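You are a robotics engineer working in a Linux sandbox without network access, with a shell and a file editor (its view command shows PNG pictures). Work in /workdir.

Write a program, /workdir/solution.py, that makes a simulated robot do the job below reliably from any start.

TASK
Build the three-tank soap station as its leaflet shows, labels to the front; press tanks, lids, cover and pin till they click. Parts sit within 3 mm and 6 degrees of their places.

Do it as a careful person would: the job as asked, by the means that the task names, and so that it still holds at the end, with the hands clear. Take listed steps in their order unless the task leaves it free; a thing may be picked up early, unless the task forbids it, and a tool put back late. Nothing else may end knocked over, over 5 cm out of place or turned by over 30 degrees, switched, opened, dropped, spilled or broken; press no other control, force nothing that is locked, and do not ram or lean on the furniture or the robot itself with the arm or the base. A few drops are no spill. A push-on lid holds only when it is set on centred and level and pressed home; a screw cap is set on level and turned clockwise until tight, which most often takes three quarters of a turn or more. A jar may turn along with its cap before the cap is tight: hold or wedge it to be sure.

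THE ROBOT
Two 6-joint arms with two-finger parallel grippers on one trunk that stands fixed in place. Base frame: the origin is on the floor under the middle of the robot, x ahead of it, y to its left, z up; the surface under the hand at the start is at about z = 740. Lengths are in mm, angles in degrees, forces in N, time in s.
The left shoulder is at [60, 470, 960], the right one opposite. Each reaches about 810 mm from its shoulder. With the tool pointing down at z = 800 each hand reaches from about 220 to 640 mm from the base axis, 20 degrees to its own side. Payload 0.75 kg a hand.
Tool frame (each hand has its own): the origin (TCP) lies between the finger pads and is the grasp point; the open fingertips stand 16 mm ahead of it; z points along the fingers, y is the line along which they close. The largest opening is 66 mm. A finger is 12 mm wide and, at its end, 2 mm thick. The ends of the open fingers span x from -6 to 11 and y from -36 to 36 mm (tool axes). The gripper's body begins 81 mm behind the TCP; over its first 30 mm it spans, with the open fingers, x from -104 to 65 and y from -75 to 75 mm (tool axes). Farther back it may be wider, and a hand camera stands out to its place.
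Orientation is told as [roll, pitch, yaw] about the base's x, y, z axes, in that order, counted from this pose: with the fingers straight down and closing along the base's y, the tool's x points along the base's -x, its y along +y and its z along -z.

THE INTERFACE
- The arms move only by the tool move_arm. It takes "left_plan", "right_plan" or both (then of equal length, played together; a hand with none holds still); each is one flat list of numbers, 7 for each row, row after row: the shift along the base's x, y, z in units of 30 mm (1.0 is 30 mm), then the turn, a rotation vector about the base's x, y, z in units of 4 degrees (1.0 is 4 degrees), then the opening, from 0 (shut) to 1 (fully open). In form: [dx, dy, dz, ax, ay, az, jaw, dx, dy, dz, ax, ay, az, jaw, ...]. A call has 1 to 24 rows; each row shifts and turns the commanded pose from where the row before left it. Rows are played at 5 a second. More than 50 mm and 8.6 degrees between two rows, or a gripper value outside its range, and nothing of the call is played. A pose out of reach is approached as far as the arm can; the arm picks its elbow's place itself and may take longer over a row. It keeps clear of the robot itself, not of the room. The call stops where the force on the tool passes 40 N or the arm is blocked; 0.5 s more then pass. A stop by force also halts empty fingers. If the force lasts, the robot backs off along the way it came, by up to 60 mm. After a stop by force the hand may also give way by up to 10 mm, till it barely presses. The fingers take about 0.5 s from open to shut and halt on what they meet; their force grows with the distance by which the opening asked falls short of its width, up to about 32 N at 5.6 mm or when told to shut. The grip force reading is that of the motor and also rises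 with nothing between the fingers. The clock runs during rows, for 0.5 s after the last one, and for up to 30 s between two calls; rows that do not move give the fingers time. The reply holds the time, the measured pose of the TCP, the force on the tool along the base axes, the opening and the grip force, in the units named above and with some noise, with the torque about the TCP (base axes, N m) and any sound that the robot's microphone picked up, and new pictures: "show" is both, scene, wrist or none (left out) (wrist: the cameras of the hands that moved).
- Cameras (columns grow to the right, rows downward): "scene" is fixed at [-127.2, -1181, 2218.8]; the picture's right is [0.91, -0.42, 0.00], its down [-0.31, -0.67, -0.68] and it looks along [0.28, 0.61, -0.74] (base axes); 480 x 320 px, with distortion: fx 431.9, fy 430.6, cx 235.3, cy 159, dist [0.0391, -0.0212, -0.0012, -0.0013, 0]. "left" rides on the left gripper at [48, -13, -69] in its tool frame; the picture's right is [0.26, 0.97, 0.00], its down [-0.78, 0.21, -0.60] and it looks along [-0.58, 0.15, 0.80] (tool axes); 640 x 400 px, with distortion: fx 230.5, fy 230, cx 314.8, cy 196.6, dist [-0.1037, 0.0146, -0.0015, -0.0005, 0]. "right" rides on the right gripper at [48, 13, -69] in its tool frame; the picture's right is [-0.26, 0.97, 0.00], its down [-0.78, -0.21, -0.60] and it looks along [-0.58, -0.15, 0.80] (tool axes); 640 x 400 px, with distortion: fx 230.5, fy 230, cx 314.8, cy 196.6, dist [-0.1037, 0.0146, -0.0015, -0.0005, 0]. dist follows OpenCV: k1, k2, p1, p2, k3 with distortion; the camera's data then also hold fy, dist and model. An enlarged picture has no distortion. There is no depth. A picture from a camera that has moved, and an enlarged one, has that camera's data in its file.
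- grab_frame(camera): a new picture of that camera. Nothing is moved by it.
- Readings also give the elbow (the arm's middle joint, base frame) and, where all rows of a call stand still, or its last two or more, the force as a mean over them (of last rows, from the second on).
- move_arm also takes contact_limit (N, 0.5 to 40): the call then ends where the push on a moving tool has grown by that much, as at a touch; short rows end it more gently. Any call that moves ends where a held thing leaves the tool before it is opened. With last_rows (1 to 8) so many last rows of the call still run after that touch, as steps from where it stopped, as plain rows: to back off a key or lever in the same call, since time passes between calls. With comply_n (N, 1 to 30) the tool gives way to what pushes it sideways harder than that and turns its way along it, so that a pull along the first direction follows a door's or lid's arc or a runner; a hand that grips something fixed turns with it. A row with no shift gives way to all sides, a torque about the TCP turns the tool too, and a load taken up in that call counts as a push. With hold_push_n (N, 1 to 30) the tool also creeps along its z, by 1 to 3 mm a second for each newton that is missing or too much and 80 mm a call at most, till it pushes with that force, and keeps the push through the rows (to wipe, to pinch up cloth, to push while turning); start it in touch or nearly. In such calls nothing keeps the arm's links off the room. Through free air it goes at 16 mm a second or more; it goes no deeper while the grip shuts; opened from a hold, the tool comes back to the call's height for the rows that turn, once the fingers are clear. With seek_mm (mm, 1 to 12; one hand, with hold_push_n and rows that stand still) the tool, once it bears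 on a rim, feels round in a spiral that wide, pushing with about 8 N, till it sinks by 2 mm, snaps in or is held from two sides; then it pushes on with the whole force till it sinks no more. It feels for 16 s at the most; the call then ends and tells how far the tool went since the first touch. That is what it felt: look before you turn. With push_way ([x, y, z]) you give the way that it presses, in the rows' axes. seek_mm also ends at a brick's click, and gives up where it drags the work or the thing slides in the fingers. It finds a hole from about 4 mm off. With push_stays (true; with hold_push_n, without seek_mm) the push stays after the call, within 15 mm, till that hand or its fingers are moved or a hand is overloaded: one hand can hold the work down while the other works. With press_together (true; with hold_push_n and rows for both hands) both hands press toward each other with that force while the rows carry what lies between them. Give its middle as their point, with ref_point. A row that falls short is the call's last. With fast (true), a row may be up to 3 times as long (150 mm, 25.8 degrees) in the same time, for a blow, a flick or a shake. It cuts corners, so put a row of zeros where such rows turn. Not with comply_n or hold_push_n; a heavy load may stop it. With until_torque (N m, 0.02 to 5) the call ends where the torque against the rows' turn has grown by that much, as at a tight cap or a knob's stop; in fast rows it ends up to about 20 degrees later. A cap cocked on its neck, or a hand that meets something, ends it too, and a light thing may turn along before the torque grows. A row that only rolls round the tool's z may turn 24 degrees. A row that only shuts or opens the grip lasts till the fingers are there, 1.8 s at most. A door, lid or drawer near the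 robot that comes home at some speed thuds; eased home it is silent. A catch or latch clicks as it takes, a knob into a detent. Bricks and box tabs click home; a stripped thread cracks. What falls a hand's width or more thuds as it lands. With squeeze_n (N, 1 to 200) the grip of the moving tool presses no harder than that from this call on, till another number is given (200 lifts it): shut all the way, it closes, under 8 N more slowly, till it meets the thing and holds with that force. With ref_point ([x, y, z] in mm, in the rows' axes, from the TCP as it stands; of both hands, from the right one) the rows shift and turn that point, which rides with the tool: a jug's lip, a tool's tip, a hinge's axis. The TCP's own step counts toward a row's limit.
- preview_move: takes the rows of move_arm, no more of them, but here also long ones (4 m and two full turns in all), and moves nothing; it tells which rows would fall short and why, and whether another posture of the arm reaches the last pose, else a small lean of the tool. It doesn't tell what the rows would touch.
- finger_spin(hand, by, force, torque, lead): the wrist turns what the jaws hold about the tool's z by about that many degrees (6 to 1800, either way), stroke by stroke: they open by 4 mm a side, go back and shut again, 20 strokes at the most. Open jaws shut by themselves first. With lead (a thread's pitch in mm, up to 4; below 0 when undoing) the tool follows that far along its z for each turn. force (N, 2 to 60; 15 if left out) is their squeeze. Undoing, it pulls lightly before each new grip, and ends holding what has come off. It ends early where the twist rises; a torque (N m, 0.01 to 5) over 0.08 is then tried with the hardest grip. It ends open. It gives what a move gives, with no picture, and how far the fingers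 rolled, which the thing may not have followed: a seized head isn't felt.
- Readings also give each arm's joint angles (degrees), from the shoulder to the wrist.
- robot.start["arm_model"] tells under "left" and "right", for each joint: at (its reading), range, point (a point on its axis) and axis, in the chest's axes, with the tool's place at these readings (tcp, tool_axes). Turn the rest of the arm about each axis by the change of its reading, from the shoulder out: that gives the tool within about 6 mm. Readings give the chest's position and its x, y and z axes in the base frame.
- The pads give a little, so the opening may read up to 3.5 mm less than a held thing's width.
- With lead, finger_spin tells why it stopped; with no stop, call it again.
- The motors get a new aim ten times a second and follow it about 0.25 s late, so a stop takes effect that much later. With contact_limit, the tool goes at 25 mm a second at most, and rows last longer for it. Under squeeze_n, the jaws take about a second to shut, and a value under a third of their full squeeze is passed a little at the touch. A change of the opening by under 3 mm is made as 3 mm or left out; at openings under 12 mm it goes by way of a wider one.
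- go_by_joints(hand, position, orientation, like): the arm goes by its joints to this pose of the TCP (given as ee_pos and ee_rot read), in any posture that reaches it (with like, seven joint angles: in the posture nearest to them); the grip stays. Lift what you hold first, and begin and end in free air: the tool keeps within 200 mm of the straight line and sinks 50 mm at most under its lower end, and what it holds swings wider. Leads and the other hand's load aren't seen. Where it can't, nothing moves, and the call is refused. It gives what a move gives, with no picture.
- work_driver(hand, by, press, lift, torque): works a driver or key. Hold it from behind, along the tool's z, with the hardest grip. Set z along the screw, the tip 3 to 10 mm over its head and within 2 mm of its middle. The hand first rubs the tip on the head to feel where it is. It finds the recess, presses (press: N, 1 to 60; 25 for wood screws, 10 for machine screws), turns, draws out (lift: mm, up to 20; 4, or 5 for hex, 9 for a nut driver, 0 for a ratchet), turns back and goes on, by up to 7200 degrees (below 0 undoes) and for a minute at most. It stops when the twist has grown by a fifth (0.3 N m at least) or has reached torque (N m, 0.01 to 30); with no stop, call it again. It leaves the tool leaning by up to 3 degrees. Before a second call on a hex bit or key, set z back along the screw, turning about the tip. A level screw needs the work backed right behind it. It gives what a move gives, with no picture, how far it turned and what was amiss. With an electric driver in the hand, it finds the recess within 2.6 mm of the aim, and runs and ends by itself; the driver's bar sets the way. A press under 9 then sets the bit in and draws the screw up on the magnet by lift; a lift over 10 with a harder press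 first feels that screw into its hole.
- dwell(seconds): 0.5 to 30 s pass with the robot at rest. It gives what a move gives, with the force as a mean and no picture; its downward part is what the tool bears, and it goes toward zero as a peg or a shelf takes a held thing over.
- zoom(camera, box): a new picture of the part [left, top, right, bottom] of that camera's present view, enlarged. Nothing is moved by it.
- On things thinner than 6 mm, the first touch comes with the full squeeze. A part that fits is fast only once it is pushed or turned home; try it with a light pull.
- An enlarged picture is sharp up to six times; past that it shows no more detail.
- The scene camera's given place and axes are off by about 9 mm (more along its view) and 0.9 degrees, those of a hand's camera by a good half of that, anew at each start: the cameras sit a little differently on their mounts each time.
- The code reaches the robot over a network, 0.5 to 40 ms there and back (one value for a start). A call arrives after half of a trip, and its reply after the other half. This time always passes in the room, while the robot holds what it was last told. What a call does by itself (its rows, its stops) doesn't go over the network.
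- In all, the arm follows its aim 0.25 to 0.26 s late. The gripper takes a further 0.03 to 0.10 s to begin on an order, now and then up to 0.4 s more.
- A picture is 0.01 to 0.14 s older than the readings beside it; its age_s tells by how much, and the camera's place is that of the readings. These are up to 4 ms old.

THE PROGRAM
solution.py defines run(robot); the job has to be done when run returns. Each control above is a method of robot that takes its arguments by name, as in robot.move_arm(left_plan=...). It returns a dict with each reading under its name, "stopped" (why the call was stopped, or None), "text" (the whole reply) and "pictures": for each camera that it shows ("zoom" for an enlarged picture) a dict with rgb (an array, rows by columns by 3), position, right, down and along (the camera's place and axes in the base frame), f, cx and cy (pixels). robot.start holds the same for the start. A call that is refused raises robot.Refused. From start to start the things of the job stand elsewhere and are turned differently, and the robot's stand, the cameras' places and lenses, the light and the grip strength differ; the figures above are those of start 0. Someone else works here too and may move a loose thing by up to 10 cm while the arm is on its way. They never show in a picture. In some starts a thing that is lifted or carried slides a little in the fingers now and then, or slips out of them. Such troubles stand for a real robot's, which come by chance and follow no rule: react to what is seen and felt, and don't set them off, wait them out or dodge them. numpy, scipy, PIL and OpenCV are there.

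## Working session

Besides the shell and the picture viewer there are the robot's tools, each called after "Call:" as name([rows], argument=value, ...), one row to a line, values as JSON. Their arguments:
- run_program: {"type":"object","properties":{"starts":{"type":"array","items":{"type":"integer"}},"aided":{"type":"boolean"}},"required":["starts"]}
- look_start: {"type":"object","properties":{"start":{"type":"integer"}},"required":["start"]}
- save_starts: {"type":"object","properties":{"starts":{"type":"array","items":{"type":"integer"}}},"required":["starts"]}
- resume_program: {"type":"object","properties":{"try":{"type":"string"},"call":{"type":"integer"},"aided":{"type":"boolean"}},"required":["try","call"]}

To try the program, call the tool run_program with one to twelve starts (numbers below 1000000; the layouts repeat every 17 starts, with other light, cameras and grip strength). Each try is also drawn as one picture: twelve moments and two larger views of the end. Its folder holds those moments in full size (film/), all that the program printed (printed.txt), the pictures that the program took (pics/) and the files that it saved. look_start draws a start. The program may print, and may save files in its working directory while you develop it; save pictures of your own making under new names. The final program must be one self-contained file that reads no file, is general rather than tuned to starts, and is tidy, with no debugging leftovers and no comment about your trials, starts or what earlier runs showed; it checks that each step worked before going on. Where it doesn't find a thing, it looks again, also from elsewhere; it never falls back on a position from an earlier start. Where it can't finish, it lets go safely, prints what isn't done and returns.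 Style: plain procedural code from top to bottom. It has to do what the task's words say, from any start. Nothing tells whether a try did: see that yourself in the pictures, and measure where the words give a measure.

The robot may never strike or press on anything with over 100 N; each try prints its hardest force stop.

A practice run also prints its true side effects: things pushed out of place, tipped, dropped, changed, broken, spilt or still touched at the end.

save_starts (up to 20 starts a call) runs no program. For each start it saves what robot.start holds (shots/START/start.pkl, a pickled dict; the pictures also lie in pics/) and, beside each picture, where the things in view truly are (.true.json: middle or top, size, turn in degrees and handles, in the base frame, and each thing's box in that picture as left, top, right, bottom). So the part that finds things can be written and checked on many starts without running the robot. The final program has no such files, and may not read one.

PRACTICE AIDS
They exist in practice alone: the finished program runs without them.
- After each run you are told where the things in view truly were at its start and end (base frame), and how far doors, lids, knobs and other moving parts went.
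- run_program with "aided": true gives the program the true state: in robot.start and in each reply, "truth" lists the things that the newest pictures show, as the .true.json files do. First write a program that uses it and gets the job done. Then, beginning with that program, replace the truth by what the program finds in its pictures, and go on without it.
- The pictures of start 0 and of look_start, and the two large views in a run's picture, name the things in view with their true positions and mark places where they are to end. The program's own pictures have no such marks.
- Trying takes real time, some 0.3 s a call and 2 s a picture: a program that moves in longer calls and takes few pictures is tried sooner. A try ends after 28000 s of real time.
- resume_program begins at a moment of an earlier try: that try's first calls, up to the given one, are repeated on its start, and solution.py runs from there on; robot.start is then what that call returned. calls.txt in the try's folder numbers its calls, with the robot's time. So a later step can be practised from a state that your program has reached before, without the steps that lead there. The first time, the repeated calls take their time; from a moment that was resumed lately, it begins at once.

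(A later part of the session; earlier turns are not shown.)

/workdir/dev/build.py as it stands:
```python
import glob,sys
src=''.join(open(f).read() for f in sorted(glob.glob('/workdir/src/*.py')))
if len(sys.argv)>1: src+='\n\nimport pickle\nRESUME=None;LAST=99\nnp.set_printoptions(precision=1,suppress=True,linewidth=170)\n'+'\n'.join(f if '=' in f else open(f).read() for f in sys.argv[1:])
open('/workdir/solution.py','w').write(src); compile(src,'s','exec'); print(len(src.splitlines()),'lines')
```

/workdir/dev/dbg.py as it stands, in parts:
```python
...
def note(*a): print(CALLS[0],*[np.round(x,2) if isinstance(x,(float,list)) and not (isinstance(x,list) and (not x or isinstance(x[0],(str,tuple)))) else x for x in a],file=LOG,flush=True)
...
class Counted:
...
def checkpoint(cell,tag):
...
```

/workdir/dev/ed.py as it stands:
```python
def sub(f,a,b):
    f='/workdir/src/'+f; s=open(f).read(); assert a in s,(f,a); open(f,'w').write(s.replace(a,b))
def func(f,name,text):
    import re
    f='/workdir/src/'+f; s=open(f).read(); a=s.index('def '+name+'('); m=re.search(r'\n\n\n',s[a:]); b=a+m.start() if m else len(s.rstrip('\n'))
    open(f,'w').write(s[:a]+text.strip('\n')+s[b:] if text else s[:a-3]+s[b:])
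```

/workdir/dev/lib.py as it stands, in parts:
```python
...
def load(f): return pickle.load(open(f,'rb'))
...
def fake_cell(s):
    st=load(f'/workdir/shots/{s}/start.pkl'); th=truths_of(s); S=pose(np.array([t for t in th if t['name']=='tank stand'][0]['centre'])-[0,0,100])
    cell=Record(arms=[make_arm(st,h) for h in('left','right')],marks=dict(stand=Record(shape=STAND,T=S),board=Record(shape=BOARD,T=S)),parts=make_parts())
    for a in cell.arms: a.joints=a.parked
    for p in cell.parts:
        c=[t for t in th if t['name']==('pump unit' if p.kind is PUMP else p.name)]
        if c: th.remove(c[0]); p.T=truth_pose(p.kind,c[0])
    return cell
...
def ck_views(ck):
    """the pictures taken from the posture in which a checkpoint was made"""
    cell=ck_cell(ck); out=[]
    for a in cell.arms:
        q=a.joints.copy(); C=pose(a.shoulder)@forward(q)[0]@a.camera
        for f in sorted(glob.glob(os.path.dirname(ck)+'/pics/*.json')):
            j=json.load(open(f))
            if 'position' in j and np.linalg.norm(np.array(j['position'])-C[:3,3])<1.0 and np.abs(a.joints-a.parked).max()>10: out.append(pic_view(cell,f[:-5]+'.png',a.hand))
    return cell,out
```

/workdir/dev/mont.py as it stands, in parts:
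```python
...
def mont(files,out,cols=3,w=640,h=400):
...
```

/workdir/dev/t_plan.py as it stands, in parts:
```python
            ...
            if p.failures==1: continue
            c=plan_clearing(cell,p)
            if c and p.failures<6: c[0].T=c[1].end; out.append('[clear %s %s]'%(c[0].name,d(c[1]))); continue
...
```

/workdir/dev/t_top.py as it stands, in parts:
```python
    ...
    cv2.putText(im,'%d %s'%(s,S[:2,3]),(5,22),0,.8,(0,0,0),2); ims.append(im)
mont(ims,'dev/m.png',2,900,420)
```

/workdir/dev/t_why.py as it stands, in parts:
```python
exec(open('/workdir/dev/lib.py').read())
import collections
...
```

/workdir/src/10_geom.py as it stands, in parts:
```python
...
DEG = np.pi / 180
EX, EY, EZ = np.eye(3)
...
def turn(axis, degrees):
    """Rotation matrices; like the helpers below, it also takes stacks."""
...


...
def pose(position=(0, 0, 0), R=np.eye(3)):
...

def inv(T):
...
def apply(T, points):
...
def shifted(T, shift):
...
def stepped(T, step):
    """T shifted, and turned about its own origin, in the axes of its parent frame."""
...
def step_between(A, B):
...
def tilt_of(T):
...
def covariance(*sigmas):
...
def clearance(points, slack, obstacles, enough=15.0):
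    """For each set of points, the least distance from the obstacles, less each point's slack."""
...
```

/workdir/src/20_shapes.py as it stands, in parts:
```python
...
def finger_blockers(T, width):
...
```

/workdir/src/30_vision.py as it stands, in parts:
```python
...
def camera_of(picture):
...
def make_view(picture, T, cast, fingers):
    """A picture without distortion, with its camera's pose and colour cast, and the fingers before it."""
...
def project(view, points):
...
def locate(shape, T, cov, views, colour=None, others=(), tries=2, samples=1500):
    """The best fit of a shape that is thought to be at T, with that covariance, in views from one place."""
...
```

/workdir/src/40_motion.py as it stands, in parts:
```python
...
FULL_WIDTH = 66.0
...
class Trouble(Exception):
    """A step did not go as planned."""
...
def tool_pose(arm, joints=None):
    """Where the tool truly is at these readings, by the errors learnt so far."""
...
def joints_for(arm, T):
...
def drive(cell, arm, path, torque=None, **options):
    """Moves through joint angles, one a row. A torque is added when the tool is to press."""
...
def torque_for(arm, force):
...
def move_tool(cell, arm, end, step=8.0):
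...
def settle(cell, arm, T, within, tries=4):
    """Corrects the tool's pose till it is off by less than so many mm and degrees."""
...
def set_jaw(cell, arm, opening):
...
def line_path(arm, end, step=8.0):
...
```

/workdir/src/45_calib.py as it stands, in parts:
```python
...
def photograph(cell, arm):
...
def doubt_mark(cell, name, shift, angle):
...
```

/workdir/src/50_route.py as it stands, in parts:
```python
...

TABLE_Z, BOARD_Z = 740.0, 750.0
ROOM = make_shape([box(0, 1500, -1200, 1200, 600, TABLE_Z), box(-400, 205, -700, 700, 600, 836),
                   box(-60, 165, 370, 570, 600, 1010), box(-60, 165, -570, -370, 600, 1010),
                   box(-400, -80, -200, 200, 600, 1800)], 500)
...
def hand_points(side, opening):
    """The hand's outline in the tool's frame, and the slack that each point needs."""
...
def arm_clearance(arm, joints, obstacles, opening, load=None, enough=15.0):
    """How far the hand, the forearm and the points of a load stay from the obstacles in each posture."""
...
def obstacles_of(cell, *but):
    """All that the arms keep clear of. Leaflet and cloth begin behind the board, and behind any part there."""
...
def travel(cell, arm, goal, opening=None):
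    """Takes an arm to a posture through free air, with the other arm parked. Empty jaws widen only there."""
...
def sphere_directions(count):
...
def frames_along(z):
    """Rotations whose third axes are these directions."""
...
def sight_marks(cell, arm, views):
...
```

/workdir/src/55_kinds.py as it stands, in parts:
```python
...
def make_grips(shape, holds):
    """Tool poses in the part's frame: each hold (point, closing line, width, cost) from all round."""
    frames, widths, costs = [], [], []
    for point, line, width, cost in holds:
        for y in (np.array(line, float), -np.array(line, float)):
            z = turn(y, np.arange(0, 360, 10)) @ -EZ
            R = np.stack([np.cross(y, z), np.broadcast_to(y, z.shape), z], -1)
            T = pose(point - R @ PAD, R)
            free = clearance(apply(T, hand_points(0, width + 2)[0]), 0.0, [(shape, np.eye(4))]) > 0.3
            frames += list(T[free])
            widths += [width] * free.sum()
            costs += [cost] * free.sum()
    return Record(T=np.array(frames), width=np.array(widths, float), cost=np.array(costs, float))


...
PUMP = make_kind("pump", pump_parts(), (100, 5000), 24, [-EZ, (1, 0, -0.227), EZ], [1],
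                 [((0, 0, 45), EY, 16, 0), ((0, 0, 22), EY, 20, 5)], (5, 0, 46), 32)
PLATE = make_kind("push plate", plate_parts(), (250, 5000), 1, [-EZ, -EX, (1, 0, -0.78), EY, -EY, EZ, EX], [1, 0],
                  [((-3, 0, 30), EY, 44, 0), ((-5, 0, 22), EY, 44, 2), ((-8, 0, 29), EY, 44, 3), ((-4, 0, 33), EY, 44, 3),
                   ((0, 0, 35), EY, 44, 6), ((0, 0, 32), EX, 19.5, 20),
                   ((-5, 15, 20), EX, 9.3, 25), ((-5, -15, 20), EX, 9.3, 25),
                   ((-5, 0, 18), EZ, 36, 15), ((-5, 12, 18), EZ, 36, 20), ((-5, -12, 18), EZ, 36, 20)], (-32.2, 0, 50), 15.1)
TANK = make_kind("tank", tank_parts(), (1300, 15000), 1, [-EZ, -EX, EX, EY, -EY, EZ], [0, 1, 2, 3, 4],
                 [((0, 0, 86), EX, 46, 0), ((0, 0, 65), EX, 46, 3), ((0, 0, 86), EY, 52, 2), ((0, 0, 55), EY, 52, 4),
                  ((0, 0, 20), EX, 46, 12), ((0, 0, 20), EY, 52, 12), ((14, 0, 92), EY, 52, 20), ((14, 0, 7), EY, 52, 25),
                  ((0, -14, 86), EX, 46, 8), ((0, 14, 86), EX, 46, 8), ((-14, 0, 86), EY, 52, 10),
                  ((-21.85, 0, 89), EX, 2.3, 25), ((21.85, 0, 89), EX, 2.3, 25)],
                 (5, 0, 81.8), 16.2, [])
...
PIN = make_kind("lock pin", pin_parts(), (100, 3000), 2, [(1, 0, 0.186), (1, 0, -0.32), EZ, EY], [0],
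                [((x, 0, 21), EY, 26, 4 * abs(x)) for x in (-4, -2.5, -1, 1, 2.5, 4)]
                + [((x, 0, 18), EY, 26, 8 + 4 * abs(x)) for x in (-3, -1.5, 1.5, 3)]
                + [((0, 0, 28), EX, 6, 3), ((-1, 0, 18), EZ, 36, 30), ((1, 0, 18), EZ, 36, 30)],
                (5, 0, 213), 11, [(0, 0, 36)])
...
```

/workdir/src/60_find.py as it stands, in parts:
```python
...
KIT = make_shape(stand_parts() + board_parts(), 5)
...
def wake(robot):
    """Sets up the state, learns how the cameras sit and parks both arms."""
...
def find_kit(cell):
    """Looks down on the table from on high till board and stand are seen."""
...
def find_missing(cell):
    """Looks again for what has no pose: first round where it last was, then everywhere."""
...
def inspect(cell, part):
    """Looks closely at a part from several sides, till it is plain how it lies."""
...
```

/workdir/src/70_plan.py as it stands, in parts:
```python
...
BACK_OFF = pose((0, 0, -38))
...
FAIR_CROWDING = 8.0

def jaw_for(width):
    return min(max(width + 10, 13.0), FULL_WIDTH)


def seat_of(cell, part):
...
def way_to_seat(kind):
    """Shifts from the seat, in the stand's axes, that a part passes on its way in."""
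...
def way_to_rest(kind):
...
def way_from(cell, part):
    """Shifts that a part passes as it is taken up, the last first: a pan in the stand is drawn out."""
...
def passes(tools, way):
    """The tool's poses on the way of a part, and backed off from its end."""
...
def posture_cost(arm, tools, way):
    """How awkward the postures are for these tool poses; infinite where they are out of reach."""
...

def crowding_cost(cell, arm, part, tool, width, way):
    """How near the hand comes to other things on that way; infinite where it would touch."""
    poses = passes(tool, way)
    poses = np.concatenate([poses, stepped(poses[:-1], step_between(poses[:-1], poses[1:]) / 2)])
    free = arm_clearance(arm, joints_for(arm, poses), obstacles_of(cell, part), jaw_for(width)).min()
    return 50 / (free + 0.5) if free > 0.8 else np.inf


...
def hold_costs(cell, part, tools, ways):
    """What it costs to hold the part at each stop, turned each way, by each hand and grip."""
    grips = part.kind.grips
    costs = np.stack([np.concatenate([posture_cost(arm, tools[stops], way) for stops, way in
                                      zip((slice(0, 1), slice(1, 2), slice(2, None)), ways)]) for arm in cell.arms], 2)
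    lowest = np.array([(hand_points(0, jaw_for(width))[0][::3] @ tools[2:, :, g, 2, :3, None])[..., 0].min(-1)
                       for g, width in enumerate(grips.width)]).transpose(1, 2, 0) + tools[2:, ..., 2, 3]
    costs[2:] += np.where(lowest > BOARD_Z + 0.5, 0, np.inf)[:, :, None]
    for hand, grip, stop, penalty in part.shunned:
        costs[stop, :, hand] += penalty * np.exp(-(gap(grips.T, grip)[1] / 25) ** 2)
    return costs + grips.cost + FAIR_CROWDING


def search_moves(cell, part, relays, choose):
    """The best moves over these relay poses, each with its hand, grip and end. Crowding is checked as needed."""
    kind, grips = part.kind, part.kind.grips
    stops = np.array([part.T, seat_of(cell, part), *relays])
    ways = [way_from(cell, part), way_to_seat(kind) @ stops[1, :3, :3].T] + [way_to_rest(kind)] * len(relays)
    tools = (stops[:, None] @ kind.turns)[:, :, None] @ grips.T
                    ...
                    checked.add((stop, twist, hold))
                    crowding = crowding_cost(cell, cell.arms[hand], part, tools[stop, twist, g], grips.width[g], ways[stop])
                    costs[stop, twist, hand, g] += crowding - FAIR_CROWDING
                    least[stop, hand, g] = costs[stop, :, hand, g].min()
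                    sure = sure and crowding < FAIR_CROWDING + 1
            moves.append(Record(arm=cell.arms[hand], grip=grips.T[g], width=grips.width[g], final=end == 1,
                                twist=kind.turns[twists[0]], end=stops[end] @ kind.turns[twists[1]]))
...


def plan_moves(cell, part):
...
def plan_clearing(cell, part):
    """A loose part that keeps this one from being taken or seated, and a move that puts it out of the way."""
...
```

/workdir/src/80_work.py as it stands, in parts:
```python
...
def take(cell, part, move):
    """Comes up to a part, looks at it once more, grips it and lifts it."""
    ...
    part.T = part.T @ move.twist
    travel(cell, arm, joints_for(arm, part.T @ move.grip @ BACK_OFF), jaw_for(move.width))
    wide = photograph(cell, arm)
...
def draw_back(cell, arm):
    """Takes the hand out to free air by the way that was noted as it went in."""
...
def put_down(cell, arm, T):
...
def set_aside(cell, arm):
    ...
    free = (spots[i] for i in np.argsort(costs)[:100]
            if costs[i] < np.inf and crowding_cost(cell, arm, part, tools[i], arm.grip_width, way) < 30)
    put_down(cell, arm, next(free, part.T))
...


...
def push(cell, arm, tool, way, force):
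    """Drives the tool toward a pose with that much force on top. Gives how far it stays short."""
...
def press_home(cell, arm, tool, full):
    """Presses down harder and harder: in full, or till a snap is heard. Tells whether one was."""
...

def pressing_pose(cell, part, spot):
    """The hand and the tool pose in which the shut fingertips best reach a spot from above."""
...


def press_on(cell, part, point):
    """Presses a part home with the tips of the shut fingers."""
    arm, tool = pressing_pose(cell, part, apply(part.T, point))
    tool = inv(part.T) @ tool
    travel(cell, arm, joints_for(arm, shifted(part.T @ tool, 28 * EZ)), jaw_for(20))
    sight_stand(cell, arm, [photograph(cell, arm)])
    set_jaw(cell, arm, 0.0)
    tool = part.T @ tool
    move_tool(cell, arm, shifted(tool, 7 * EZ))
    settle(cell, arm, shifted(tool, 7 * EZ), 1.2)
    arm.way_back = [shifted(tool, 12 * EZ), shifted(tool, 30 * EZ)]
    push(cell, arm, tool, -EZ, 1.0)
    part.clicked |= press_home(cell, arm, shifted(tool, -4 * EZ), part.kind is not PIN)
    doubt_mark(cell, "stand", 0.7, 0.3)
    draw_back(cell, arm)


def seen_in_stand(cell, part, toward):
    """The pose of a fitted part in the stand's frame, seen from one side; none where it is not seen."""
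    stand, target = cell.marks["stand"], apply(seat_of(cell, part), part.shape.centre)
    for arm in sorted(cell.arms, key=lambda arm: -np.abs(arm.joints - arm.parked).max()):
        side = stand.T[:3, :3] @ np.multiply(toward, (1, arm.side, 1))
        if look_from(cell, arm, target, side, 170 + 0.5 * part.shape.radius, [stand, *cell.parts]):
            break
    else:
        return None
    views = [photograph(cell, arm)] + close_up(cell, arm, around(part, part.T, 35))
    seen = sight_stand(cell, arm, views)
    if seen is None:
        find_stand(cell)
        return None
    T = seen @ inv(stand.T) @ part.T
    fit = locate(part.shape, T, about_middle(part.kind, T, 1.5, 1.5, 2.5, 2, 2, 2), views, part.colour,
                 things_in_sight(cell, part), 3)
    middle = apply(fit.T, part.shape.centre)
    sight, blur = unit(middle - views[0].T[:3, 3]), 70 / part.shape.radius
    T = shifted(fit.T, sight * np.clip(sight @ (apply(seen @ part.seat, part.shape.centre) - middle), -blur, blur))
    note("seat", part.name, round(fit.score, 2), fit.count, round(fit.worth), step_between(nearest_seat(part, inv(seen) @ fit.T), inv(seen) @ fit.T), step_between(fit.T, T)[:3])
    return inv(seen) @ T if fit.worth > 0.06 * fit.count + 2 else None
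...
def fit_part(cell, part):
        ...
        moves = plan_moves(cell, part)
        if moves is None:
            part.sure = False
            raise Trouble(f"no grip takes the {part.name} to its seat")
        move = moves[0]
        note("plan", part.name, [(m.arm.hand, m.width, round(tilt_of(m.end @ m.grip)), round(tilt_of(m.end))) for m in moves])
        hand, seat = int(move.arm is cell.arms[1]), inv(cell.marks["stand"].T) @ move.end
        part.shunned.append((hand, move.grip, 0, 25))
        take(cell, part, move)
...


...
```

```bash
cd /workdir; cat > /tmp/e.py <<'E'
exec(open('/workdir/dev/ed.py').read())
sub('55_kinds.py','z = turn(y, np.arange(0, 360, 10)) @ -EZ','z = turn(y, np.arange(0, 360, 10)) @ (EX if y[2] else -EZ)')
sub('55_kinds.py','''((0, 0, 35), EY, 44, 6),''','''((0, 0, 35), EY, 44, 6), ((7, 0, 32), EY, 44, 12),''')
sub('70_plan.py','''def jaw_for(width):
    return min(max(width + 10, 13.0), FULL_WIDTH)''','''def jaw_for(width, play=10):
    return min(max(width + play, 13.0), FULL_WIDTH)''')
func('70_plan.py','crowding_cost','''
def crowding(cell, arm, part, tool, width, way):
    """The cost of the hand's nearness to other things on that way (infinite at a touch), and the jaw to use."""
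    poses = passes(tool, way)
    poses = np.concatenate([poses, stepped(poses[:-1], step_between(poses[:-1], poses[1:]) / 2)])
    joints, obstacles = joints_for(arm, poses), obstacles_of(cell, part)
    for play, extra in ((10, 0), (5, 60)):
        free = arm_clearance(arm, joints, obstacles, jaw_for(width, play)).min()
        if not -2 < free < 0.8:
            break
    return extra + 50 / (free + 0.5) if free >= 0.8 else np.inf, jaw_for(width, play)
''')
sub('70_plan.py','''    lowest = np.array([(hand_points(0, jaw_for(width))[0][::3] @ tools[2:, :, g, 2, :3, None])[..., 0].min(-1)
                       for g, width in enumerate(grips.width)]).transpose(1, 2, 0) + tools[2:, ..., 2, 3]
    costs[2:] += np.where(lowest > BOARD_Z + 0.5, 0, np.inf)[:, :, None]
''','''    for g, width in enumerate(grips.width):
        points, slack = hand_points(0, jaw_for(width))
        free = (tools[2:, :, g, 2, :3] @ points.T - slack).min(-1) + tools[2:, :, g, 2, 3] - BOARD_Z
        costs[2:, :, :, g] += np.where(free > 0.8, 0, np.inf)[..., None]
''')
sub('70_plan.py','''                    crowding = crowding_cost(cell, cell.arms[hand], part, tools[stop, twist, g], grips.width[g], ways[stop])
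                    costs[stop, twist, hand, g] += crowding - FAIR_CROWDING
                    least[stop, hand, g] = costs[stop, :, hand, g].min()
                    sure = sure and crowding < FAIR_CROWDING + 1
''','''                    cost, _ = crowding(cell, cell.arms[hand], part, tools[stop, twist, g], grips.width[g], ways[stop])
                    costs[stop, twist, hand, g] += cost - FAIR_CROWDING
                    least[stop, hand, g] = costs[stop, :, hand, g].min()
                    sure = sure and cost < FAIR_CROWDING + 1
''')
open('/workdir/src/70_plan.py','a').write('''

def easiest_grip(cell, part, T):
    """The least cost at which a hand could take the part, if it lay so."""
    grips, way, best = part.kind.grips, way_to_rest(part.kind), np.inf
    for arm in cell.arms:
        costs = posture_cost(arm, T @ grips.T, way) + grips.cost + 30 * (1 + (T @ grips.T)[:, 2, 2])
        for g in np.argsort(costs)[:40]:
            if costs[g] < best:
                best = min(best, costs[g] + crowding(cell, arm, part, T @ grips.T[g], grips.width[g], way)[0])
    return best


def plan_slide(cell, part):
    """A free shift along the ground after which the part is easier to take, if there is one."""
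    best, slide = 0.7 * easiest_grip(cell, part, part.T), None
    points, obstacles = apply(shifted(part.T, 2 * EZ), part.kind.points), obstacles_of(cell, part)
    for length, angle in itertools.product((22, 45), range(0, 360, 30)):
        shift = turn(EZ, angle) @ EX * length
        free = clearance(points + np.linspace(0 * shift, shift, 6)[:, None], 0.0, obstacles)
        if free.min() > min(free[0], 1) - 0.5 and (cost := easiest_grip(cell, part, shifted(part.T, shift))) < best:
            best, slide = cost, shift
    return slide
''')
sub('80_work.py','crowding_cost(cell, arm, part, tools[i], arm.grip_width, way) < 30','crowding(cell, arm, part, tools[i], arm.grip_width, way)[0] < 30')
sub('80_work.py','''    travel(cell, arm, joints_for(arm, part.T @ move.grip @ BACK_OFF), jaw_for(move.width))''','''    _, opening = crowding(cell, arm, part, part.T @ move.grip, move.width, way_from(cell, part))
    travel(cell, arm, joints_for(arm, part.T @ move.grip @ BACK_OFF), opening)''')
func('80_work.py','pressing_pose','''
def touch(cell, part, point):
    """Sets the tips of the shut fingers of the better hand on a point of a part. Gives the arm and its aim."""
    ways = sphere_directions(160)
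    R = (frames_along(-ways[ways[:, 2] > 0.55])[:, None] @ turn(EZ, np.arange(0, 360, 30))).reshape(-1, 3, 3)
    tips = np.array([(-2, 0, 16), (8.1, 0, 16)]) @ R.transpose(0, 2, 1)
    lower = 0.5 + np.clip((tips[:, 0, 2] - tips[:, 1, 2]) / 3, -0.5, 0.5)[:, None]
    tools = pose(apply(part.T, point) - (1 - lower) * tips[:, 0] - lower * tips[:, 1], R)
    way, offers = np.array([(0, 0, 25), (0, 0, 4.0)]), []
    for arm in cell.arms:
        swing = np.abs(joints_for(arm, tools) - arm.joints).sum(1)
        costs = posture_cost(arm, tools, way) + 60 * (1 + R[:, 2, 2]) + 0.05 * swing
        for i in np.argsort(costs)[:60]:
            if np.isfinite(costs[i]):
                offers.append((costs[i] + crowding(cell, arm, None, shifted(tools[i], 5 * EZ), 0, way)[0], arm, tools[i]))
    cost, arm, tool = min(offers, key=lambda offer: offer[0], default=(np.inf, None, None))
    if cost == np.inf:
        raise Trouble(f"no hand can press on the {part.name}")
    on_part = inv(part.T) @ tool
    travel(cell, arm, joints_for(arm, shifted(tool, 28 * EZ)), jaw_for(20))
    sight_marks(cell, arm, [photograph(cell, arm)])
    set_jaw(cell, arm, 0.0)
    tool = part.T @ on_part
    arm.way_back = [shifted(tool, 12 * EZ), shifted(tool, 30 * EZ)]
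    move_tool(cell, arm, shifted(tool, 7 * EZ))
    settle(cell, arm, shifted(tool, 7 * EZ), 1.2)
    push(cell, arm, tool, -EZ, 1.0)
    return arm, tool
''')
func('80_work.py','press_on','''
def press_on(cell, part, point):
    arm, tool = touch(cell, part, point)
    part.clicked |= press_home(cell, arm, shifted(tool, -4 * EZ), part.kind is not PIN)
    doubt_mark(cell, "stand", 0.7, 0.3)
    draw_back(cell, arm)


def slide(cell, part, shift):
    """Slides a loose part along under the fingertips."""
    points = (part.kind.points - part.shape.centre) @ part.T[:3, :3].T
    top = np.argmax(points[:, 2] - 0.5 * np.linalg.norm(points[:, :2], axis=1))
    arm, tool = touch(cell, part, part.kind.points[top])
    arm.way_back = [shifted(T, shift) for T in arm.way_back]
    drive(cell, arm, line_path(arm, shifted(tool, shift), 2.5), torque_for(arm, -3 * EZ))
    note("slid", step_between(shifted(tool, shift), tool_pose(arm)), cell.reply[arm.hand + "_contact_force"])
    part.T, part.sure = shifted(part.T, shift), False
    draw_back(cell, arm)


def make_room(cell, part):
    """Helps where no grip will do: slides the part to where it can be taken, or puts aside what is in its way."""
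    part.sure = False
    if (shift := plan_slide(cell, part)) is not None:
        note("slide", part.name, shift)
        slide(cell, part, shift)
    elif clearing := plan_clearing(cell, part):
        other, move = clearing
        note("clear", other.name, other.sure, move.end[:3, 3])
        if other.sure:
            take(cell, other, move)
            put_down(cell, move.arm, move.end)
        else:
            inspect(cell, other)
            make_room(cell, part)
    else:
        raise Trouble(f"no grip takes the {part.name} to its seat")
''')
sub('80_work.py','''        if moves is None:
            part.sure = False
            raise Trouble(f"no grip takes the {part.name} to its seat")
''','''        if moves is None:
            part.failures += 1
            if part.failures < 2 and sum(other.kind is part.kind and not other.done for other in cell.parts) > 1:
                return
            make_room(cell, part)
            return
''')
E
python3 /tmp/e.py; cat > dev/t_x.py <<'E'
import traceback
def run(robot):
    robot=Counted(robot)
    try:
        cell=wake(robot); find_kit(cell); find_missing(cell); checkpoint(cell,'found')
        for p in cell.parts:
            note(p.name,None if p.T is None else (apply(p.T,p.shape.centre),round(tilt_of(p.T))))
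        for p in cell.parts:
            if p.T is not None and tilt_of(p.T)>45 and p.kind is not PUMP:
                inspect(cell,p); c=easiest_grip(cell,p,p.T); sh=plan_slide(cell,p); note('SLIDE',p.name,c,sh,apply(p.T,p.shape.centre))
                if sh is None and p.kind is PIN: sh=np.array([0,-22.,0])
                if sh is not None:
                    slide(cell,p,sh); a=apply(p.T,p.shape.centre); inspect(cell,p); note('AFTER',apply(p.T,p.shape.centre)-a,tilt_of(p.T),easiest_grip(cell,p,p.T))
    except Exception as e:
        print('END',e); note(traceback.format_exc())
    checkpoint(cell,'end')
E
python3 dev/build.py dev/dbg.py dev/t_x.py; export OMP_NUM_THREADS=1 OPENBLAS_NUM_THREADS=1; grep -n crowding_cost src/*; sed -i 's/c=plan_clearing(cell,p)/sh=plan_slide(cell,p)\n            if sh is not None and p.failures<6: p.T=shifted(p.T,sh); out.append("[slide %s]"%sh.round()); continue\n            c=plan_clearing(cell,p)/' dev/t_plan.py; (python3 dev/t_plan.py 0 1 3 > /tmp/p1.txt 2>&1 &  python3 dev/t_plan.py 4 16 6 > /tmp/p2.txt 2>&1; wait); cat /tmp/p1.txt /tmp/p2.txt
```

```text
2171 lines
0 pan:L29/20 pump:L16/50 pump:L16/50 pump:R16/30 plateo:L44/30 plateg:L44/10>L44/20 plateb:L44/20>R44/20 tankl:R46/30 tanks*:R52/90>R46/30 tankg:R46/30 lidl:R46/30 lids:R46/40 lidg:R46/10 cover:R50/40 [slide [ 23. -39.   0.]] pin*:R26/100 168s
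1 pan:L29/0>R29/20 pump:L16/60 pump:L16/60 pump:R16/30 plateo:L44/60 plateg:R44/30 plateb:L44/10>R44/60 tankl:R46/30 tanks:R46/40 tankg:R46/30 lidl:R46/40 lids:R46/40 lidg:R46/50 cover:R50/40 [slide [-19. -11.   0.]] pin*:R26/90 65s
3 pan:L29/30 pump:L16/50 pump:L16/60 pump*:L20/13>R16/70 plateo:L44/50 plateg:L44/60 plateb:L44/20>R44/20 tanks:R52/20>L46/40 tankg:R46/40 [slide [-23. -39.   0.]] tankl*:R52/30>L52/70>L46/40 lidl:R52/60 lids:R46/30>L46/40 lidg:R52/30>R46/40 cover:R20/50 pin*:L26/80 52s
4 pan:L29/30>R29/20 pump:R16/50 pump:R16/30 pump:R16/60 plateo:L44/20>R44/10 plateb*:L44/0>L44/40>R44/20 [slide [ 0. 45.  0.]] plateg*:L44/0>L44/40>R44/60 tankl*:R52/40>R46/20 tanks:R46/30 tankg:R46/20 lidl:R46/10 lids:R46/40 lidg:R52/0>R46/30 cover:R50/40 pin*:R26/100 44s
16 pan:L29/0>R29/20 pump:L16/60 pump:L16/50 pump:L16/27>R16/80 plateo:L44/50 plateg:L19/20>L44/50 plateb*:L44/50>R44/60 tankl:R46/30 tanks:R46/40 tankg:R46/30 lidl:R46/40 lids:R46/40 lidg:R46/50 cover:R50/40 pin*:NONE(23s) 69s
6 [clear gel lid R46/10] pan:L2/0>R29/10 pump:L16/40 pump:R16/30 pump:R16/30 plateo:L44/10>R44/10 plateg:L44/30 plateb*:L44/60>R44/20 tankl:R46/30 tanks*:R52/90>R46/20 tankg:R46/30 lidl:R46/20 lids:R46/40 lidg:R46/20 cover:R50/40 pin*:R26/100 32s
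```

```bash
cd /workdir; cat > /tmp/e.py <<'E'
exec(open('/workdir/dev/ed.py').read())
func('70_plan.py','search_moves','''
def search_moves(cell, part, relays, choose):
    """The best moves over these relay poses, each with its hand, grip and end. Crowding is checked as needed."""
    kind, grips = part.kind, part.kind.grips
    stops = np.array([part.T, seat_of(cell, part), *relays])
    ways = [way_from(cell, part), way_to_seat(kind) @ stops[1, :3, :3].T] + [way_to_rest(kind)] * len(relays)
    tools = (stops[:, None] @ kind.turns)[:, :, None] @ grips.T
    costs, checked = hold_costs(cell, part, tools, ways), set()
    least = costs.min(1)
    while len(checked) < 3000 and (chain := choose(least.reshape(len(stops), -1))):
        moves, holds = [], []
        for start, end, hold in chain:
            hand, g = divmod(hold, len(grips.T))
            first, last = (costs[stop, :, hand, g].argmin() for stop in (start, end))
            holds += [(start, first, hand, g), (end, last, hand, g)]
            moves.append(Record(arm=cell.arms[hand], grip=grips.T[g], width=grips.width[g], final=end == 1,
                                twist=kind.turns[first], end=stops[end] @ kind.turns[last]))
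        for stop, twist, hand, g in sorted(set(holds) - checked):
            checked.add((stop, twist, hand, g))
            cost, _ = crowding(cell, cell.arms[hand], part, tools[stop, twist, g], grips.width[g], ways[stop])
            costs[stop, twist, hand, g] += cost - FAIR_CROWDING
            least[stop, hand, g] = costs[stop, :, hand, g].min()
            if cost > FAIR_CROWDING + 1:
                break
        else:
            return moves
    return None
''')
E
python3 /tmp/e.py;  export OMP_NUM_THREADS=1 OPENBLAS_NUM_THREADS=1; python3 - <<'E'
exec(open('/workdir/dev/lib.py').read())
cell=fake_cell(0)
for p in cell.parts[:14]: p.T=seat_of(cell,p); p.fitted=True
p=cell.parts[14]; t=time.time()
import cProfile,pstats
pr=cProfile.Profile(); pr.enable(); m=plan_moves(cell,p); pr.disable(); print(m and [(x.arm.hand,x.width,tilt_of(x.end@x.grip)) for x in m],time.time()-t,len(PIN.grips.T),len(PLATE.grips.T),len(PUMP.grips.T),len(TANK.grips.T))
pstats.Stats(pr).sort_stats('cumtime').print_stats(12)
ims=[]
for s in (4,3,12,9):
    st=load(f'shots/{s}/start.pkl'); cell=fake_cell(s); S=cell.marks['stand'].T
    p=st['pictures']['left']; v=make_view(p,camera_of(p),(0,0),[])
    v.fingers=finger_blockers(inv(cell.arms[0].camera),66); c=v.T[:3,3]
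    lever=np.eye(6); lever[:3,3:]=np.cross(np.eye(3),S[:3,3]-c).T*DEG
    f=locate(KIT,S,lever@covariance(8,8,8,3,3,3)@lever.T,[v],tries=6,samples=8000)
    v.T=S@inv(f.T)@v.T
    xs,ys=np.meshgrid(np.arange(-120,-300,-.5),np.arange(650,200,-.5),indexing='ij')
    px,_=project(v,apply(S,np.stack([xs,ys,0*xs-10],-1).reshape(-1,3))); im=cv2.remap(v.rgb[:,:,::-1].copy(),px.reshape(*xs.shape,2).astype(np.float32),None,cv2.INTER_CUBIC)
    for x in range(-280,-120,20): cv2.putText(im,str(x),(0,int((-120-x)*2)+4),0,.4,(0,0,255)); cv2.line(im,(40,(-120-x)*2),(300,(-120-x)*2),(0,0,255))
    for y in range(250,650,50): cv2.putText(im,'|'+str(y),((650-y)*2,12),0,.4,(0,0,255))
    ims.append(im)
mont(ims,'dev/m.png',2,900,360)
E
```

```text
None 50.473427057266235 914 722 74 798
         8766956 function calls in 50.469 seconds

   Ordered by: cumulative time
   List reduced from 188 to 12 due to restriction <12>

   ncalls  tottime  percall  cumtime  percall filename:lineno(function)
        1    0.001    0.001   50.469   50.469 /workdir/src/70_plan.py:170(plan_moves)
        2    0.190    0.095   50.430   25.215 /workdir/src/70_plan.py:142(search_moves)
     3486    0.061    0.000   44.032    0.013 /workdir/src/70_plan.py:56(crowding)
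     3629    0.127    0.000   41.020    0.011 /workdir/src/50_route.py:29(arm_clearance)
     3629    9.694    0.003   39.777    0.011 /workdir/src/10_geom.py:190(clearance)
   486532   24.502    0.000   24.502    0.000 {method 'reduce' of 'numpy.ufunc' objects}
   363235    0.146    0.000   22.872    0.000 {method 'max' of 'numpy.ndarray' objects}
     3445    2.382    0.001    5.255    0.002 /workdir/src/70_plan.py:101(cheapest_chain)
   197540    3.864    0.000    4.138    0.000 /workdir/src/10_geom.py:44(apply)
    39392    1.955    0.000    1.955    0.000 {method 'argmin' of 'numpy.ndarray' objects}
    40210    0.028    0.000    1.762    0.000 {method 'min' of 'numpy.ndarray' objects}
```

View /workdir/dev/m.png

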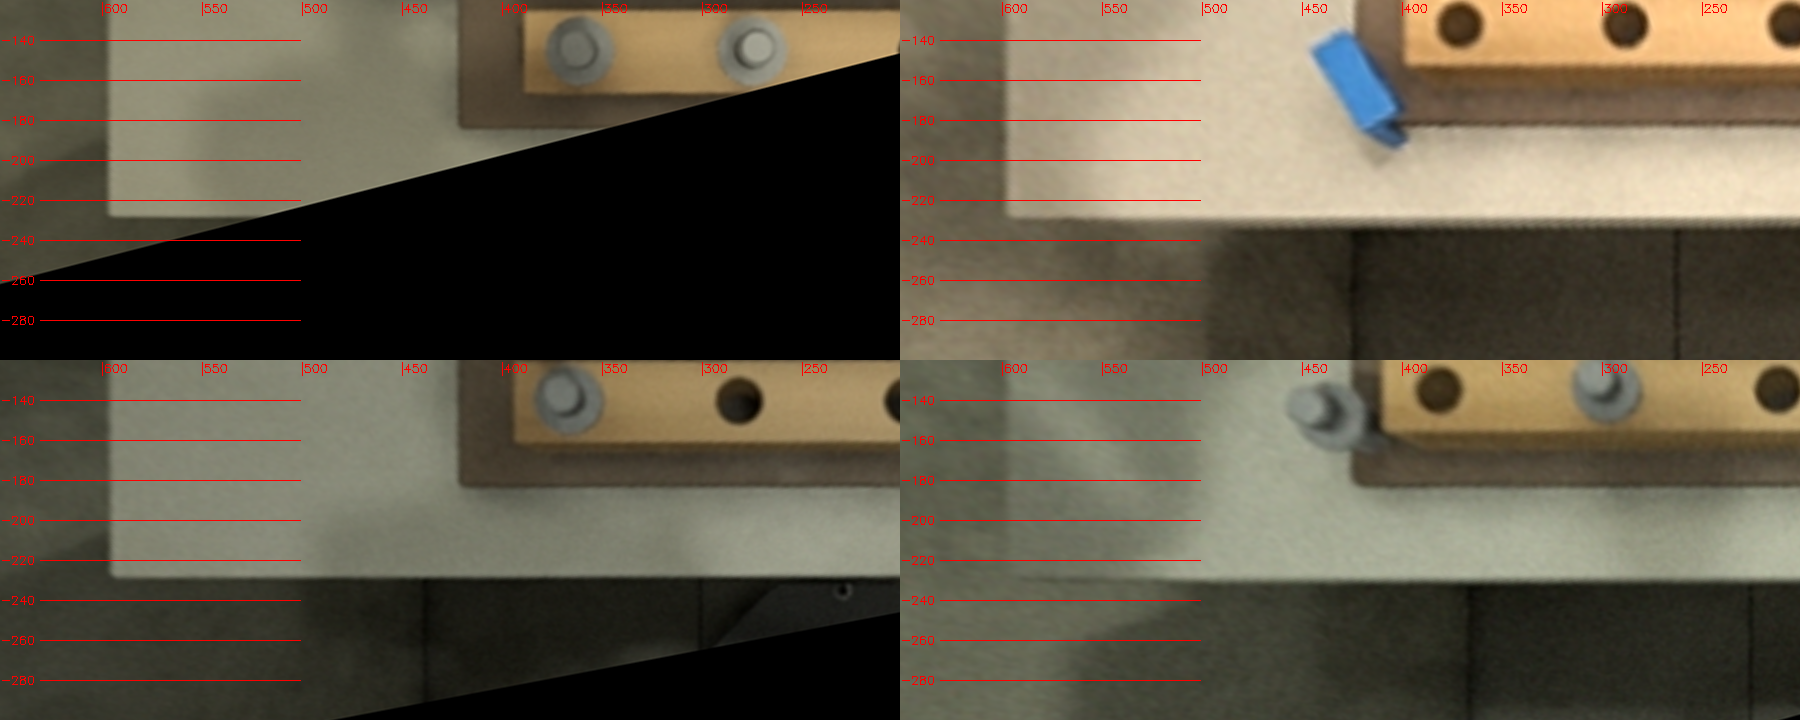

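```bash
cd /workdir; cat > /tmp/e.py <<'E'
exec(open('/workdir/dev/ed.py').read())
func('10_geom.py','clearance','''
def box_gap(shape, columns):
    return np.maximum(shape.low[:, None] - columns, columns - shape.high[:, None]).max(0)


def clearance(points, slack, obstacles, enough=15.0):
    """For each set of points, the least distance from the obstacles, less each point's slack."""
    least, count = np.full(len(points), enough), points.shape[1]
    columns, reach = np.ascontiguousarray(points.transpose(2, 0, 1)), enough + np.broadcast_to(slack, count)
    low, high = columns.min(2).T, columns.max(2).T
    for shape, T in obstacles:
        middle = apply(T, shape.centre)
        sets = np.flatnonzero(np.linalg.norm(middle - np.clip(middle, low, high), axis=1) < shape.radius + reach.max())
        if len(sets) == 0:
            continue
        local = T[:3, :3].T @ (columns[:, sets].reshape(3, -1) - T[:3, 3:])
        near = np.flatnonzero(box_gap(shape, local) < np.tile(reach, len(sets)))
        local, row, spare = local[:, near], sets[near // count], reach[near % count]
        for piece in shape.solids if len(near) else ():
            if (close := box_gap(piece, local) < spare).any():
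                distance = (piece.planes[:, :3] @ local[:, close] + piece.planes[:, 3:]).max(0)
                np.minimum.at(least, row[close], distance - spare[close] + enough)
    return least
''')
sub('70_plan.py','''        costs[2:, :, :, g] += np.where(free > 0.8, 0, np.inf)[..., None]
''','''        costs[2:, :, :, g] += np.where(free > 0.8, 20 / (np.abs(free) + 0.5), np.inf)[..., None]
''')
sub('70_plan.py','if cost > FAIR_CROWDING + 1:','if cost > FAIR_CROWDING + 1 + len(checked) / 15:')
sub('70_plan.py','''    for length, angle in itertools.product((22, 45), range(0, 360, 30)):
        shift = turn(EZ, angle) @ EX * length
        free = clearance(points + np.linspace(0 * shift, shift, 6)[:, None], 0.0, obstacles)
        if free.min() > min(free[0], 1) - 0.5 and (cost := easiest_grip(cell, part, shifted(part.T, shift))) < best:
            best, slide = cost, shift
''','''    for length, angle in itertools.product((11, 22, 45), range(0, 360, 30)):
        shift = turn(EZ, angle) @ EX * length
        free = clearance(points + np.linspace(0 * shift, shift, 6)[:, None], 0.0, obstacles)
        x, y, _ = apply(inv(cell.marks["board"].T) @ shifted(part.T, shift), part.shape.centre)
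        if x > TABLE_FRONT + 13 and abs(y) < 540 and free.min() > min(free[0], 1) - 0.5:
            if (cost := easiest_grip(cell, part, shifted(part.T, shift))) < best:
                best, slide = cost, shift
''')
sub('50_route.py','TABLE_Z, BOARD_Z = 740.0, 750.0\n','TABLE_Z, BOARD_Z = 740.0, 750.0\nTABLE_FRONT = -229.0        # in the board\'s frame\n')
E
python3 /tmp/e.py;  export OMP_NUM_THREADS=1 OPENBLAS_NUM_THREADS=1; (python3 dev/t_plan.py 0 1 2 > /tmp/p1.txt 2>&1 &  python3 dev/t_plan.py 16 12 8 > /tmp/p2.txt 2>&1; wait); cat /tmp/p1.txt /tmp/p2.txt;  python3 dev/build.py dev/dbg.py dev/t_x.py
```

```text
0 pan:L29/20 pump:L16/50 pump:L16/50 pump:R16/30 plateo:L44/30 plateg:L44/10>L44/20 plateb:L44/40>R44/20 tankl:R46/30 tanks*:R52/90>R46/30 tankg:R46/30 lidl:R46/30 lids:R46/40 lidg:R46/0 cover:R50/40 pin*:R26/19>R26/100 20s
1 pan:L29/0>R29/20 pump:L16/60 pump:L16/60 pump:R16/30 plateo:L44/60 plateg:R44/30 plateb:L44/10>R44/60 tankl:R46/30 tanks:R46/40 tankg:R46/30 lidl:R46/40 lids:R46/40 lidg:R46/50 cover:R50/40 [slide [-11.  19.   0.]] pin*:R26/80 21s
2 pan:L29/0>R29/20 pump:L16/60 pump:L16/60 pump:L16/37>R16/80 plateo:L44/50 plateg:L44/50 plateb:L44/20>R44/20 tankl:R46/30 tanks*:R52/90>L46/30 tankg:R46/30 lidl:R46/20 lids:R46/40 lidg:R46/20 cover:R50/40 [slide [-11.  19.   0.]] pin*:R26/80 25s
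16 pan:L29/0>R29/10 pump:L16/60 pump:L16/50 pump:L16/27>R16/80 plateo:L44/50 plateg:L19/20>R44/20 plateb*:L44/40>R44/60 tankl:R46/30 tanks:R46/40 tankg:R46/30 lidl:R46/40 lids:R46/40 lidg:R46/50 cover:R50/40 [slide [ -6. -10.   0.]] pin*:R26/110 25s
12 [clear green push plate R44/0] pan:L29/20>L29/20>R29/20 pump:R16/50 pump:R16/40 pump:R16/30 plateo:L44/10>R44/0 plateg:R44/20 plateb*:L44/60>R44/60 tankl:R46/30 tanks*:R52/60>R46/30 tankg:R46/20 lidl:R46/40 lids:R46/40 lidg:R46/20 cover:R50/40 pin*:R26/70 13s
8 pan:L29/10 pump:L16/40 pump:L16/30 pump:L16/30 plateo:L44/10 plateg*:L44/60>L44/20 plateb:L44/60 tankl:R46/30 tanks:R46/40 tankg:R46/30 lidl:R46/40 lids:R46/40 lidg:R46/10 cover:R50/40 pin*:R26/9>R26/100 11s
2181 lines
```

Call:
run_program(starts=[3,4,16,1])

```text
start 3: the program did not end by itself; ended at 85 s after 39 calls; force stops 0; side effects: none; picture: runs/020_start3/film.png
truly, at the start (base frame, mm): drip pan middle [609.0, 290.0, 758.0], turned -90.0 degrees; pump unit middle [436.0, 357.0, 776.0], turned 126.0 degrees; green push plate middle [542.0, 159.0, 768.0], turned -79.0 degrees; pump unit middle [449.0, 295.0, 776.0], turned 178.0 degrees; orange push plate middle [483.0, 360.0, 772.0], turned -90.0 degrees; pump unit middle [457.0, 220.0, 763.0], turned -124.0 degrees; blue push plate middle [370.0, 403.0, 768.0], turned -148.0 degrees; soap tank middle [640.0, -370.0, 799.0], turned -90.0 degrees; soap lid middle [534.0, -271.0, 758.0], turned -40.0 degrees; lotion tank middle [628.0, -168.0, 773.0], turned 76.0 degrees; lotion lid middle [519.0, -386.0, 758.0], turned 151.0 degrees; gel tank middle [640.0, -280.0, 799.0], turned -90.0 degrees; gel lid middle [490.0, -165.0, 758.0], turned 34.0 degrees; top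 cover middle [415.0, -280.0, 772.0], turned -90.0 degrees; lock pin middle [440.0, 115.0, 756.0], turned 52.0 degrees; tank stand middle [545.0, 0.0, 850.0], turned -90.0 degrees
truly, at the end (base frame, mm): drip pan middle [609.0, 290.0, 758.0], turned -90.0 degrees; pump unit middle [436.0, 357.0, 776.0], turned 126.0 degrees; green push plate middle [542.0, 159.0, 768.0], turned -79.0 degrees; pump unit middle [449.0, 295.0, 776.0], turned 178.0 degrees; orange push plate middle [483.0, 360.0, 772.0], turned -90.0 degrees; pump unit middle [457.0, 220.0, 763.0], turned -124.0 degrees; blue push plate middle [370.0, 403.0, 768.0], turned -148.0 degrees; soap tank middle [640.0, -370.0, 799.0], turned -90.0 degrees; soap lid middle [534.0, -271.0, 758.0], turned -40.0 degrees; lotion tank middle [628.0, -168.0, 773.0], turned 76.0 degrees; lotion lid middle [519.0, -386.0, 758.0], turned 151.0 degrees; gel tank middle [640.0, -280.0, 799.0], turned -90.0 degrees; gel lid middle [490.0, -165.0, 758.0], turned 34.0 degrees; top cover middle [415.0, -280.0, 772.0], turned -90.0 degrees; lock pin middle [440.0, 115.0, 756.0], turned 52.0 degrees; dispenser board middle [520.0, 0.0, 762.0], turned -90.0 degrees

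start 4: the program ran to its end; ended at 184 s after 66 calls; force stops 0; side effects: none; picture: runs/020_start4/film.png
truly, at the start (base frame, mm): drip pan middle [559.0, 140.0, 758.0], turned -90.0 degrees; pump unit middle [345.0, 205.0, 778.0], turned -90.0 degrees; green push plate middle [472.0, 35.0, 760.0], turned 126.0 degrees; pump unit middle [345.0, 130.0, 778.0], turned -90.0 degrees; orange push plate middle [474.0, 168.0, 768.0], turned 82.0 degrees; pump unit middle [407.0, 138.0, 776.0], turned -59.0 degrees; blue push plate middle [401.0, 289.0, 750.0], turned 75.0 degrees; soap tank middle [590.0, -520.0, 799.0], turned -90.0 degrees; soap lid middle [475.0, -430.0, 758.0], turned -90.0 degrees; lotion tank middle [575.0, -315.0, 773.0], turned -58.0 degrees; lotion lid middle [468.0, -500.0, 758.0], turned 12.0 degrees; gel tank middle [590.0, -430.0, 799.0], turned -90.0 degrees; gel lid middle [299.0, -148.0, 755.0], turned 100.0 degrees; top cover middle [370.0, -456.0, 772.0], turned -78.0 degrees; lock pin middle [375.0, -210.0, 756.0], turned 45.0 degrees; tank stand middle [495.0, -150.0, 850.0], turned -90.0 degrees
truly, at the end (base frame, mm): drip pan middle [559.0, 140.0, 758.0], turned -90.0 degrees; pump unit middle [345.0, 205.0, 778.0], turned -90.0 degrees; green push plate middle [473.0, 36.0, 760.0], turned 131.0 degrees; pump unit middle [345.0, 130.0, 778.0], turned -90.0 degrees; orange push plate middle [474.0, 168.0, 768.0], turned 82.0 degrees; pump unit middle [407.0, 138.0, 776.0], turned -59.0 degrees; blue push plate middle [401.0, 289.0, 750.0], turned 75.0 degrees; soap tank middle [590.0, -520.0, 799.0], turned -90.0 degrees; soap lid middle [475.0, -430.0, 758.0], turned -90.0 degrees;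 lotion tank middle [575.0, -315.0, 773.0], turned -58.0 degrees; lotion lid middle [468.0, -500.0, 758.0], turned 12.0 degrees; gel tank middle [590.0, -430.0, 799.0], turned -90.0 degrees; gel lid middle [299.0, -148.0, 755.0], turned 100.0 degrees; top cover middle [370.0, -456.0, 772.0], turned -78.0 degrees; lock pin middle [375.0, -210.0, 756.0], turned 45.0 degrees; soap station leaflet middle [774.0, 75.0, 873.0], turned -81.0 degrees
END the green push plate is not where it seemed to be

start 16: the program ran to its end; ended at 191 s after 68 calls; force stops 0; side effects: none; picture: runs/020_start16/film.png
truly, at the start (base frame, mm): drip pan middle [559.0, 240.0, 758.0], turned -90.0 degrees; pump unit middle [382.0, 295.0, 776.0], turned 163.0 degrees; green push plate middle [437.0, 108.0, 771.0], turned 89.0 degrees; pump unit middle [345.0, 230.0, 778.0], turned -90.0 degrees; orange push plate middle [433.0, 310.0, 772.0], turned -90.0 degrees; pump unit middle [382.0, 362.0, 776.0], turned 16.0 degrees; blue push plate middle [678.0, 178.0, 750.0], turned -80.0 degrees; soap tank middle [590.0, -420.0, 799.0], turned -90.0 degrees; soap lid middle [475.0, -330.0, 758.0], turned -90.0 degrees; lotion tank middle [590.0, -240.0, 799.0], turned -90.0 degrees; lotion lid middle [485.0, -425.0, 758.0], turned -70.0 degrees; gel tank middle [590.0, -330.0, 799.0], turned -90.0 degrees; gel lid middle [516.0, -232.0, 758.0], turned 8.0 degrees; top cover middle [365.0, -330.0, 772.0], turned -90.0 degrees; lock pin middle [292.0, -241.0, 746.0], turned 178.0 degrees; tank stand middle [495.0, -50.0, 850.0], turned -90.0 degrees
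truly, at the end (base frame, mm): drip pan middle [557.0, 241.0, 758.0], turned -90.0 degrees; pump unit middle [382.0, 295.0, 776.0], turned 163.0 degrees; green push plate middle [437.0, 108.0, 771.0], turned 89.0 degrees; pump unit middle [345.0, 230.0, 778.0], turned -90.0 degrees; orange push plate middle [433.0, 310.0, 772.0], turned -90.0 degrees; pump unit middle [382.0, 362.0, 776.0], turned 16.0 degrees; blue push plate middle [665.0, 188.0, 751.0], turned -79.0 degrees; soap tank middle [590.0, -420.0, 799.0], turned -90.0 degrees; soap lid middle [475.0, -330.0, 758.0], turned -90.0 degrees; lotion tank middle [590.0, -240.0, 799.0], turned -90.0 degrees; lotion lid middle [485.0, -425.0, 758.0], turned -70.0 degrees; gel tank middle [590.0, -330.0, 799.0], turned -90.0 degrees; gel lid middle [516.0, -232.0, 758.0], turned 8.0 degrees; top cover middle [365.0, -330.0, 772.0], turned -90.0 degrees; lock pin middle [292.0, -241.0, 746.0], turned 178.0 degrees; soap station leaflet middle [797.0, 201.0, 873.0], turned -84.0 degrees
END the blue push plate is not where it seemed to be

start 1: the program ran to its end; ended at 164 s after 64 calls; force stops 0; side effects: none; picture: runs/020_start1/film.png
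truly, at the start (base frame, mm): drip pan middle [559.0, 240.0, 758.0], turned -90.0 degrees; pump unit middle [401.0, 326.0, 776.0], turned -14.0 degrees; green push plate middle [416.0, 68.0, 768.0], turned -16.0 degrees; pump unit middle [345.0, 230.0, 778.0], turned -90.0 degrees; orange push plate middle [469.0, 291.0, 768.0], turned 148.0 degrees; pump unit middle [380.0, 143.0, 776.0], turned 62.0 degrees; blue push plate middle [461.0, 203.0, 768.0], turned 77.0 degrees; soap tank middle [590.0, -420.0, 799.0], turned -90.0 degrees; soap lid middle [475.0, -330.0, 758.0], turned -90.0 degrees; lotion tank middle [590.0, -240.0, 799.0], turned -90.0 degrees; lotion lid middle [475.0, -420.0, 758.0], turned -90.0 degrees; gel tank middle [590.0, -330.0, 799.0], turned -90.0 degrees; gel lid middle [519.0, -224.0, 758.0], turned 39.0 degrees; top cover middle [365.0, -330.0, 772.0], turned -90.0 degrees; lock pin middle [296.0, -366.0, 748.0], turned 30.0 degrees; tank stand middle [495.0, -50.0, 850.0], turned -90.0 degrees
truly, at the end (base frame, mm): drip pan middle [559.0, 240.0, 758.0], turned -90.0 degrees; pump unit middle [401.0, 326.0, 776.0], turned -14.0 degrees; green push plate middle [416.0, 68.0, 768.0], turned -16.0 degrees; pump unit middle [345.0, 230.0, 778.0], turned -90.0 degrees; orange push plate middle [469.0, 291.0, 768.0], turned 148.0 degrees; pump unit middle [380.0, 143.0, 776.0], turned 62.0 degrees; blue push plate middle [461.0, 203.0, 768.0], turned 77.0 degrees; soap tank middle [590.0, -420.0, 799.0], turned -90.0 degrees; soap lid middle [475.0, -330.0, 758.0], turned -90.0 degrees; lotion tank middle [590.0, -240.0, 799.0], turned -90.0 degrees; lotion lid middle [475.0, -420.0, 758.0], turned -90.0 degrees; gel tank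 middle [590.0, -330.0, 799.0], turned -90.0 degrees; gel lid middle [519.0, -224.0, 758.0], turned 39.0 degrees; top cover middle [365.0, -330.0, 772.0], turned -90.0 degrees; lock pin middle [296.0, -366.0, 748.0], turned 30.0 degrees; tank stand middle [495.0, -50.0, 850.0], turned -90.0 degrees
END the lock pin is not where it seemed to be
```

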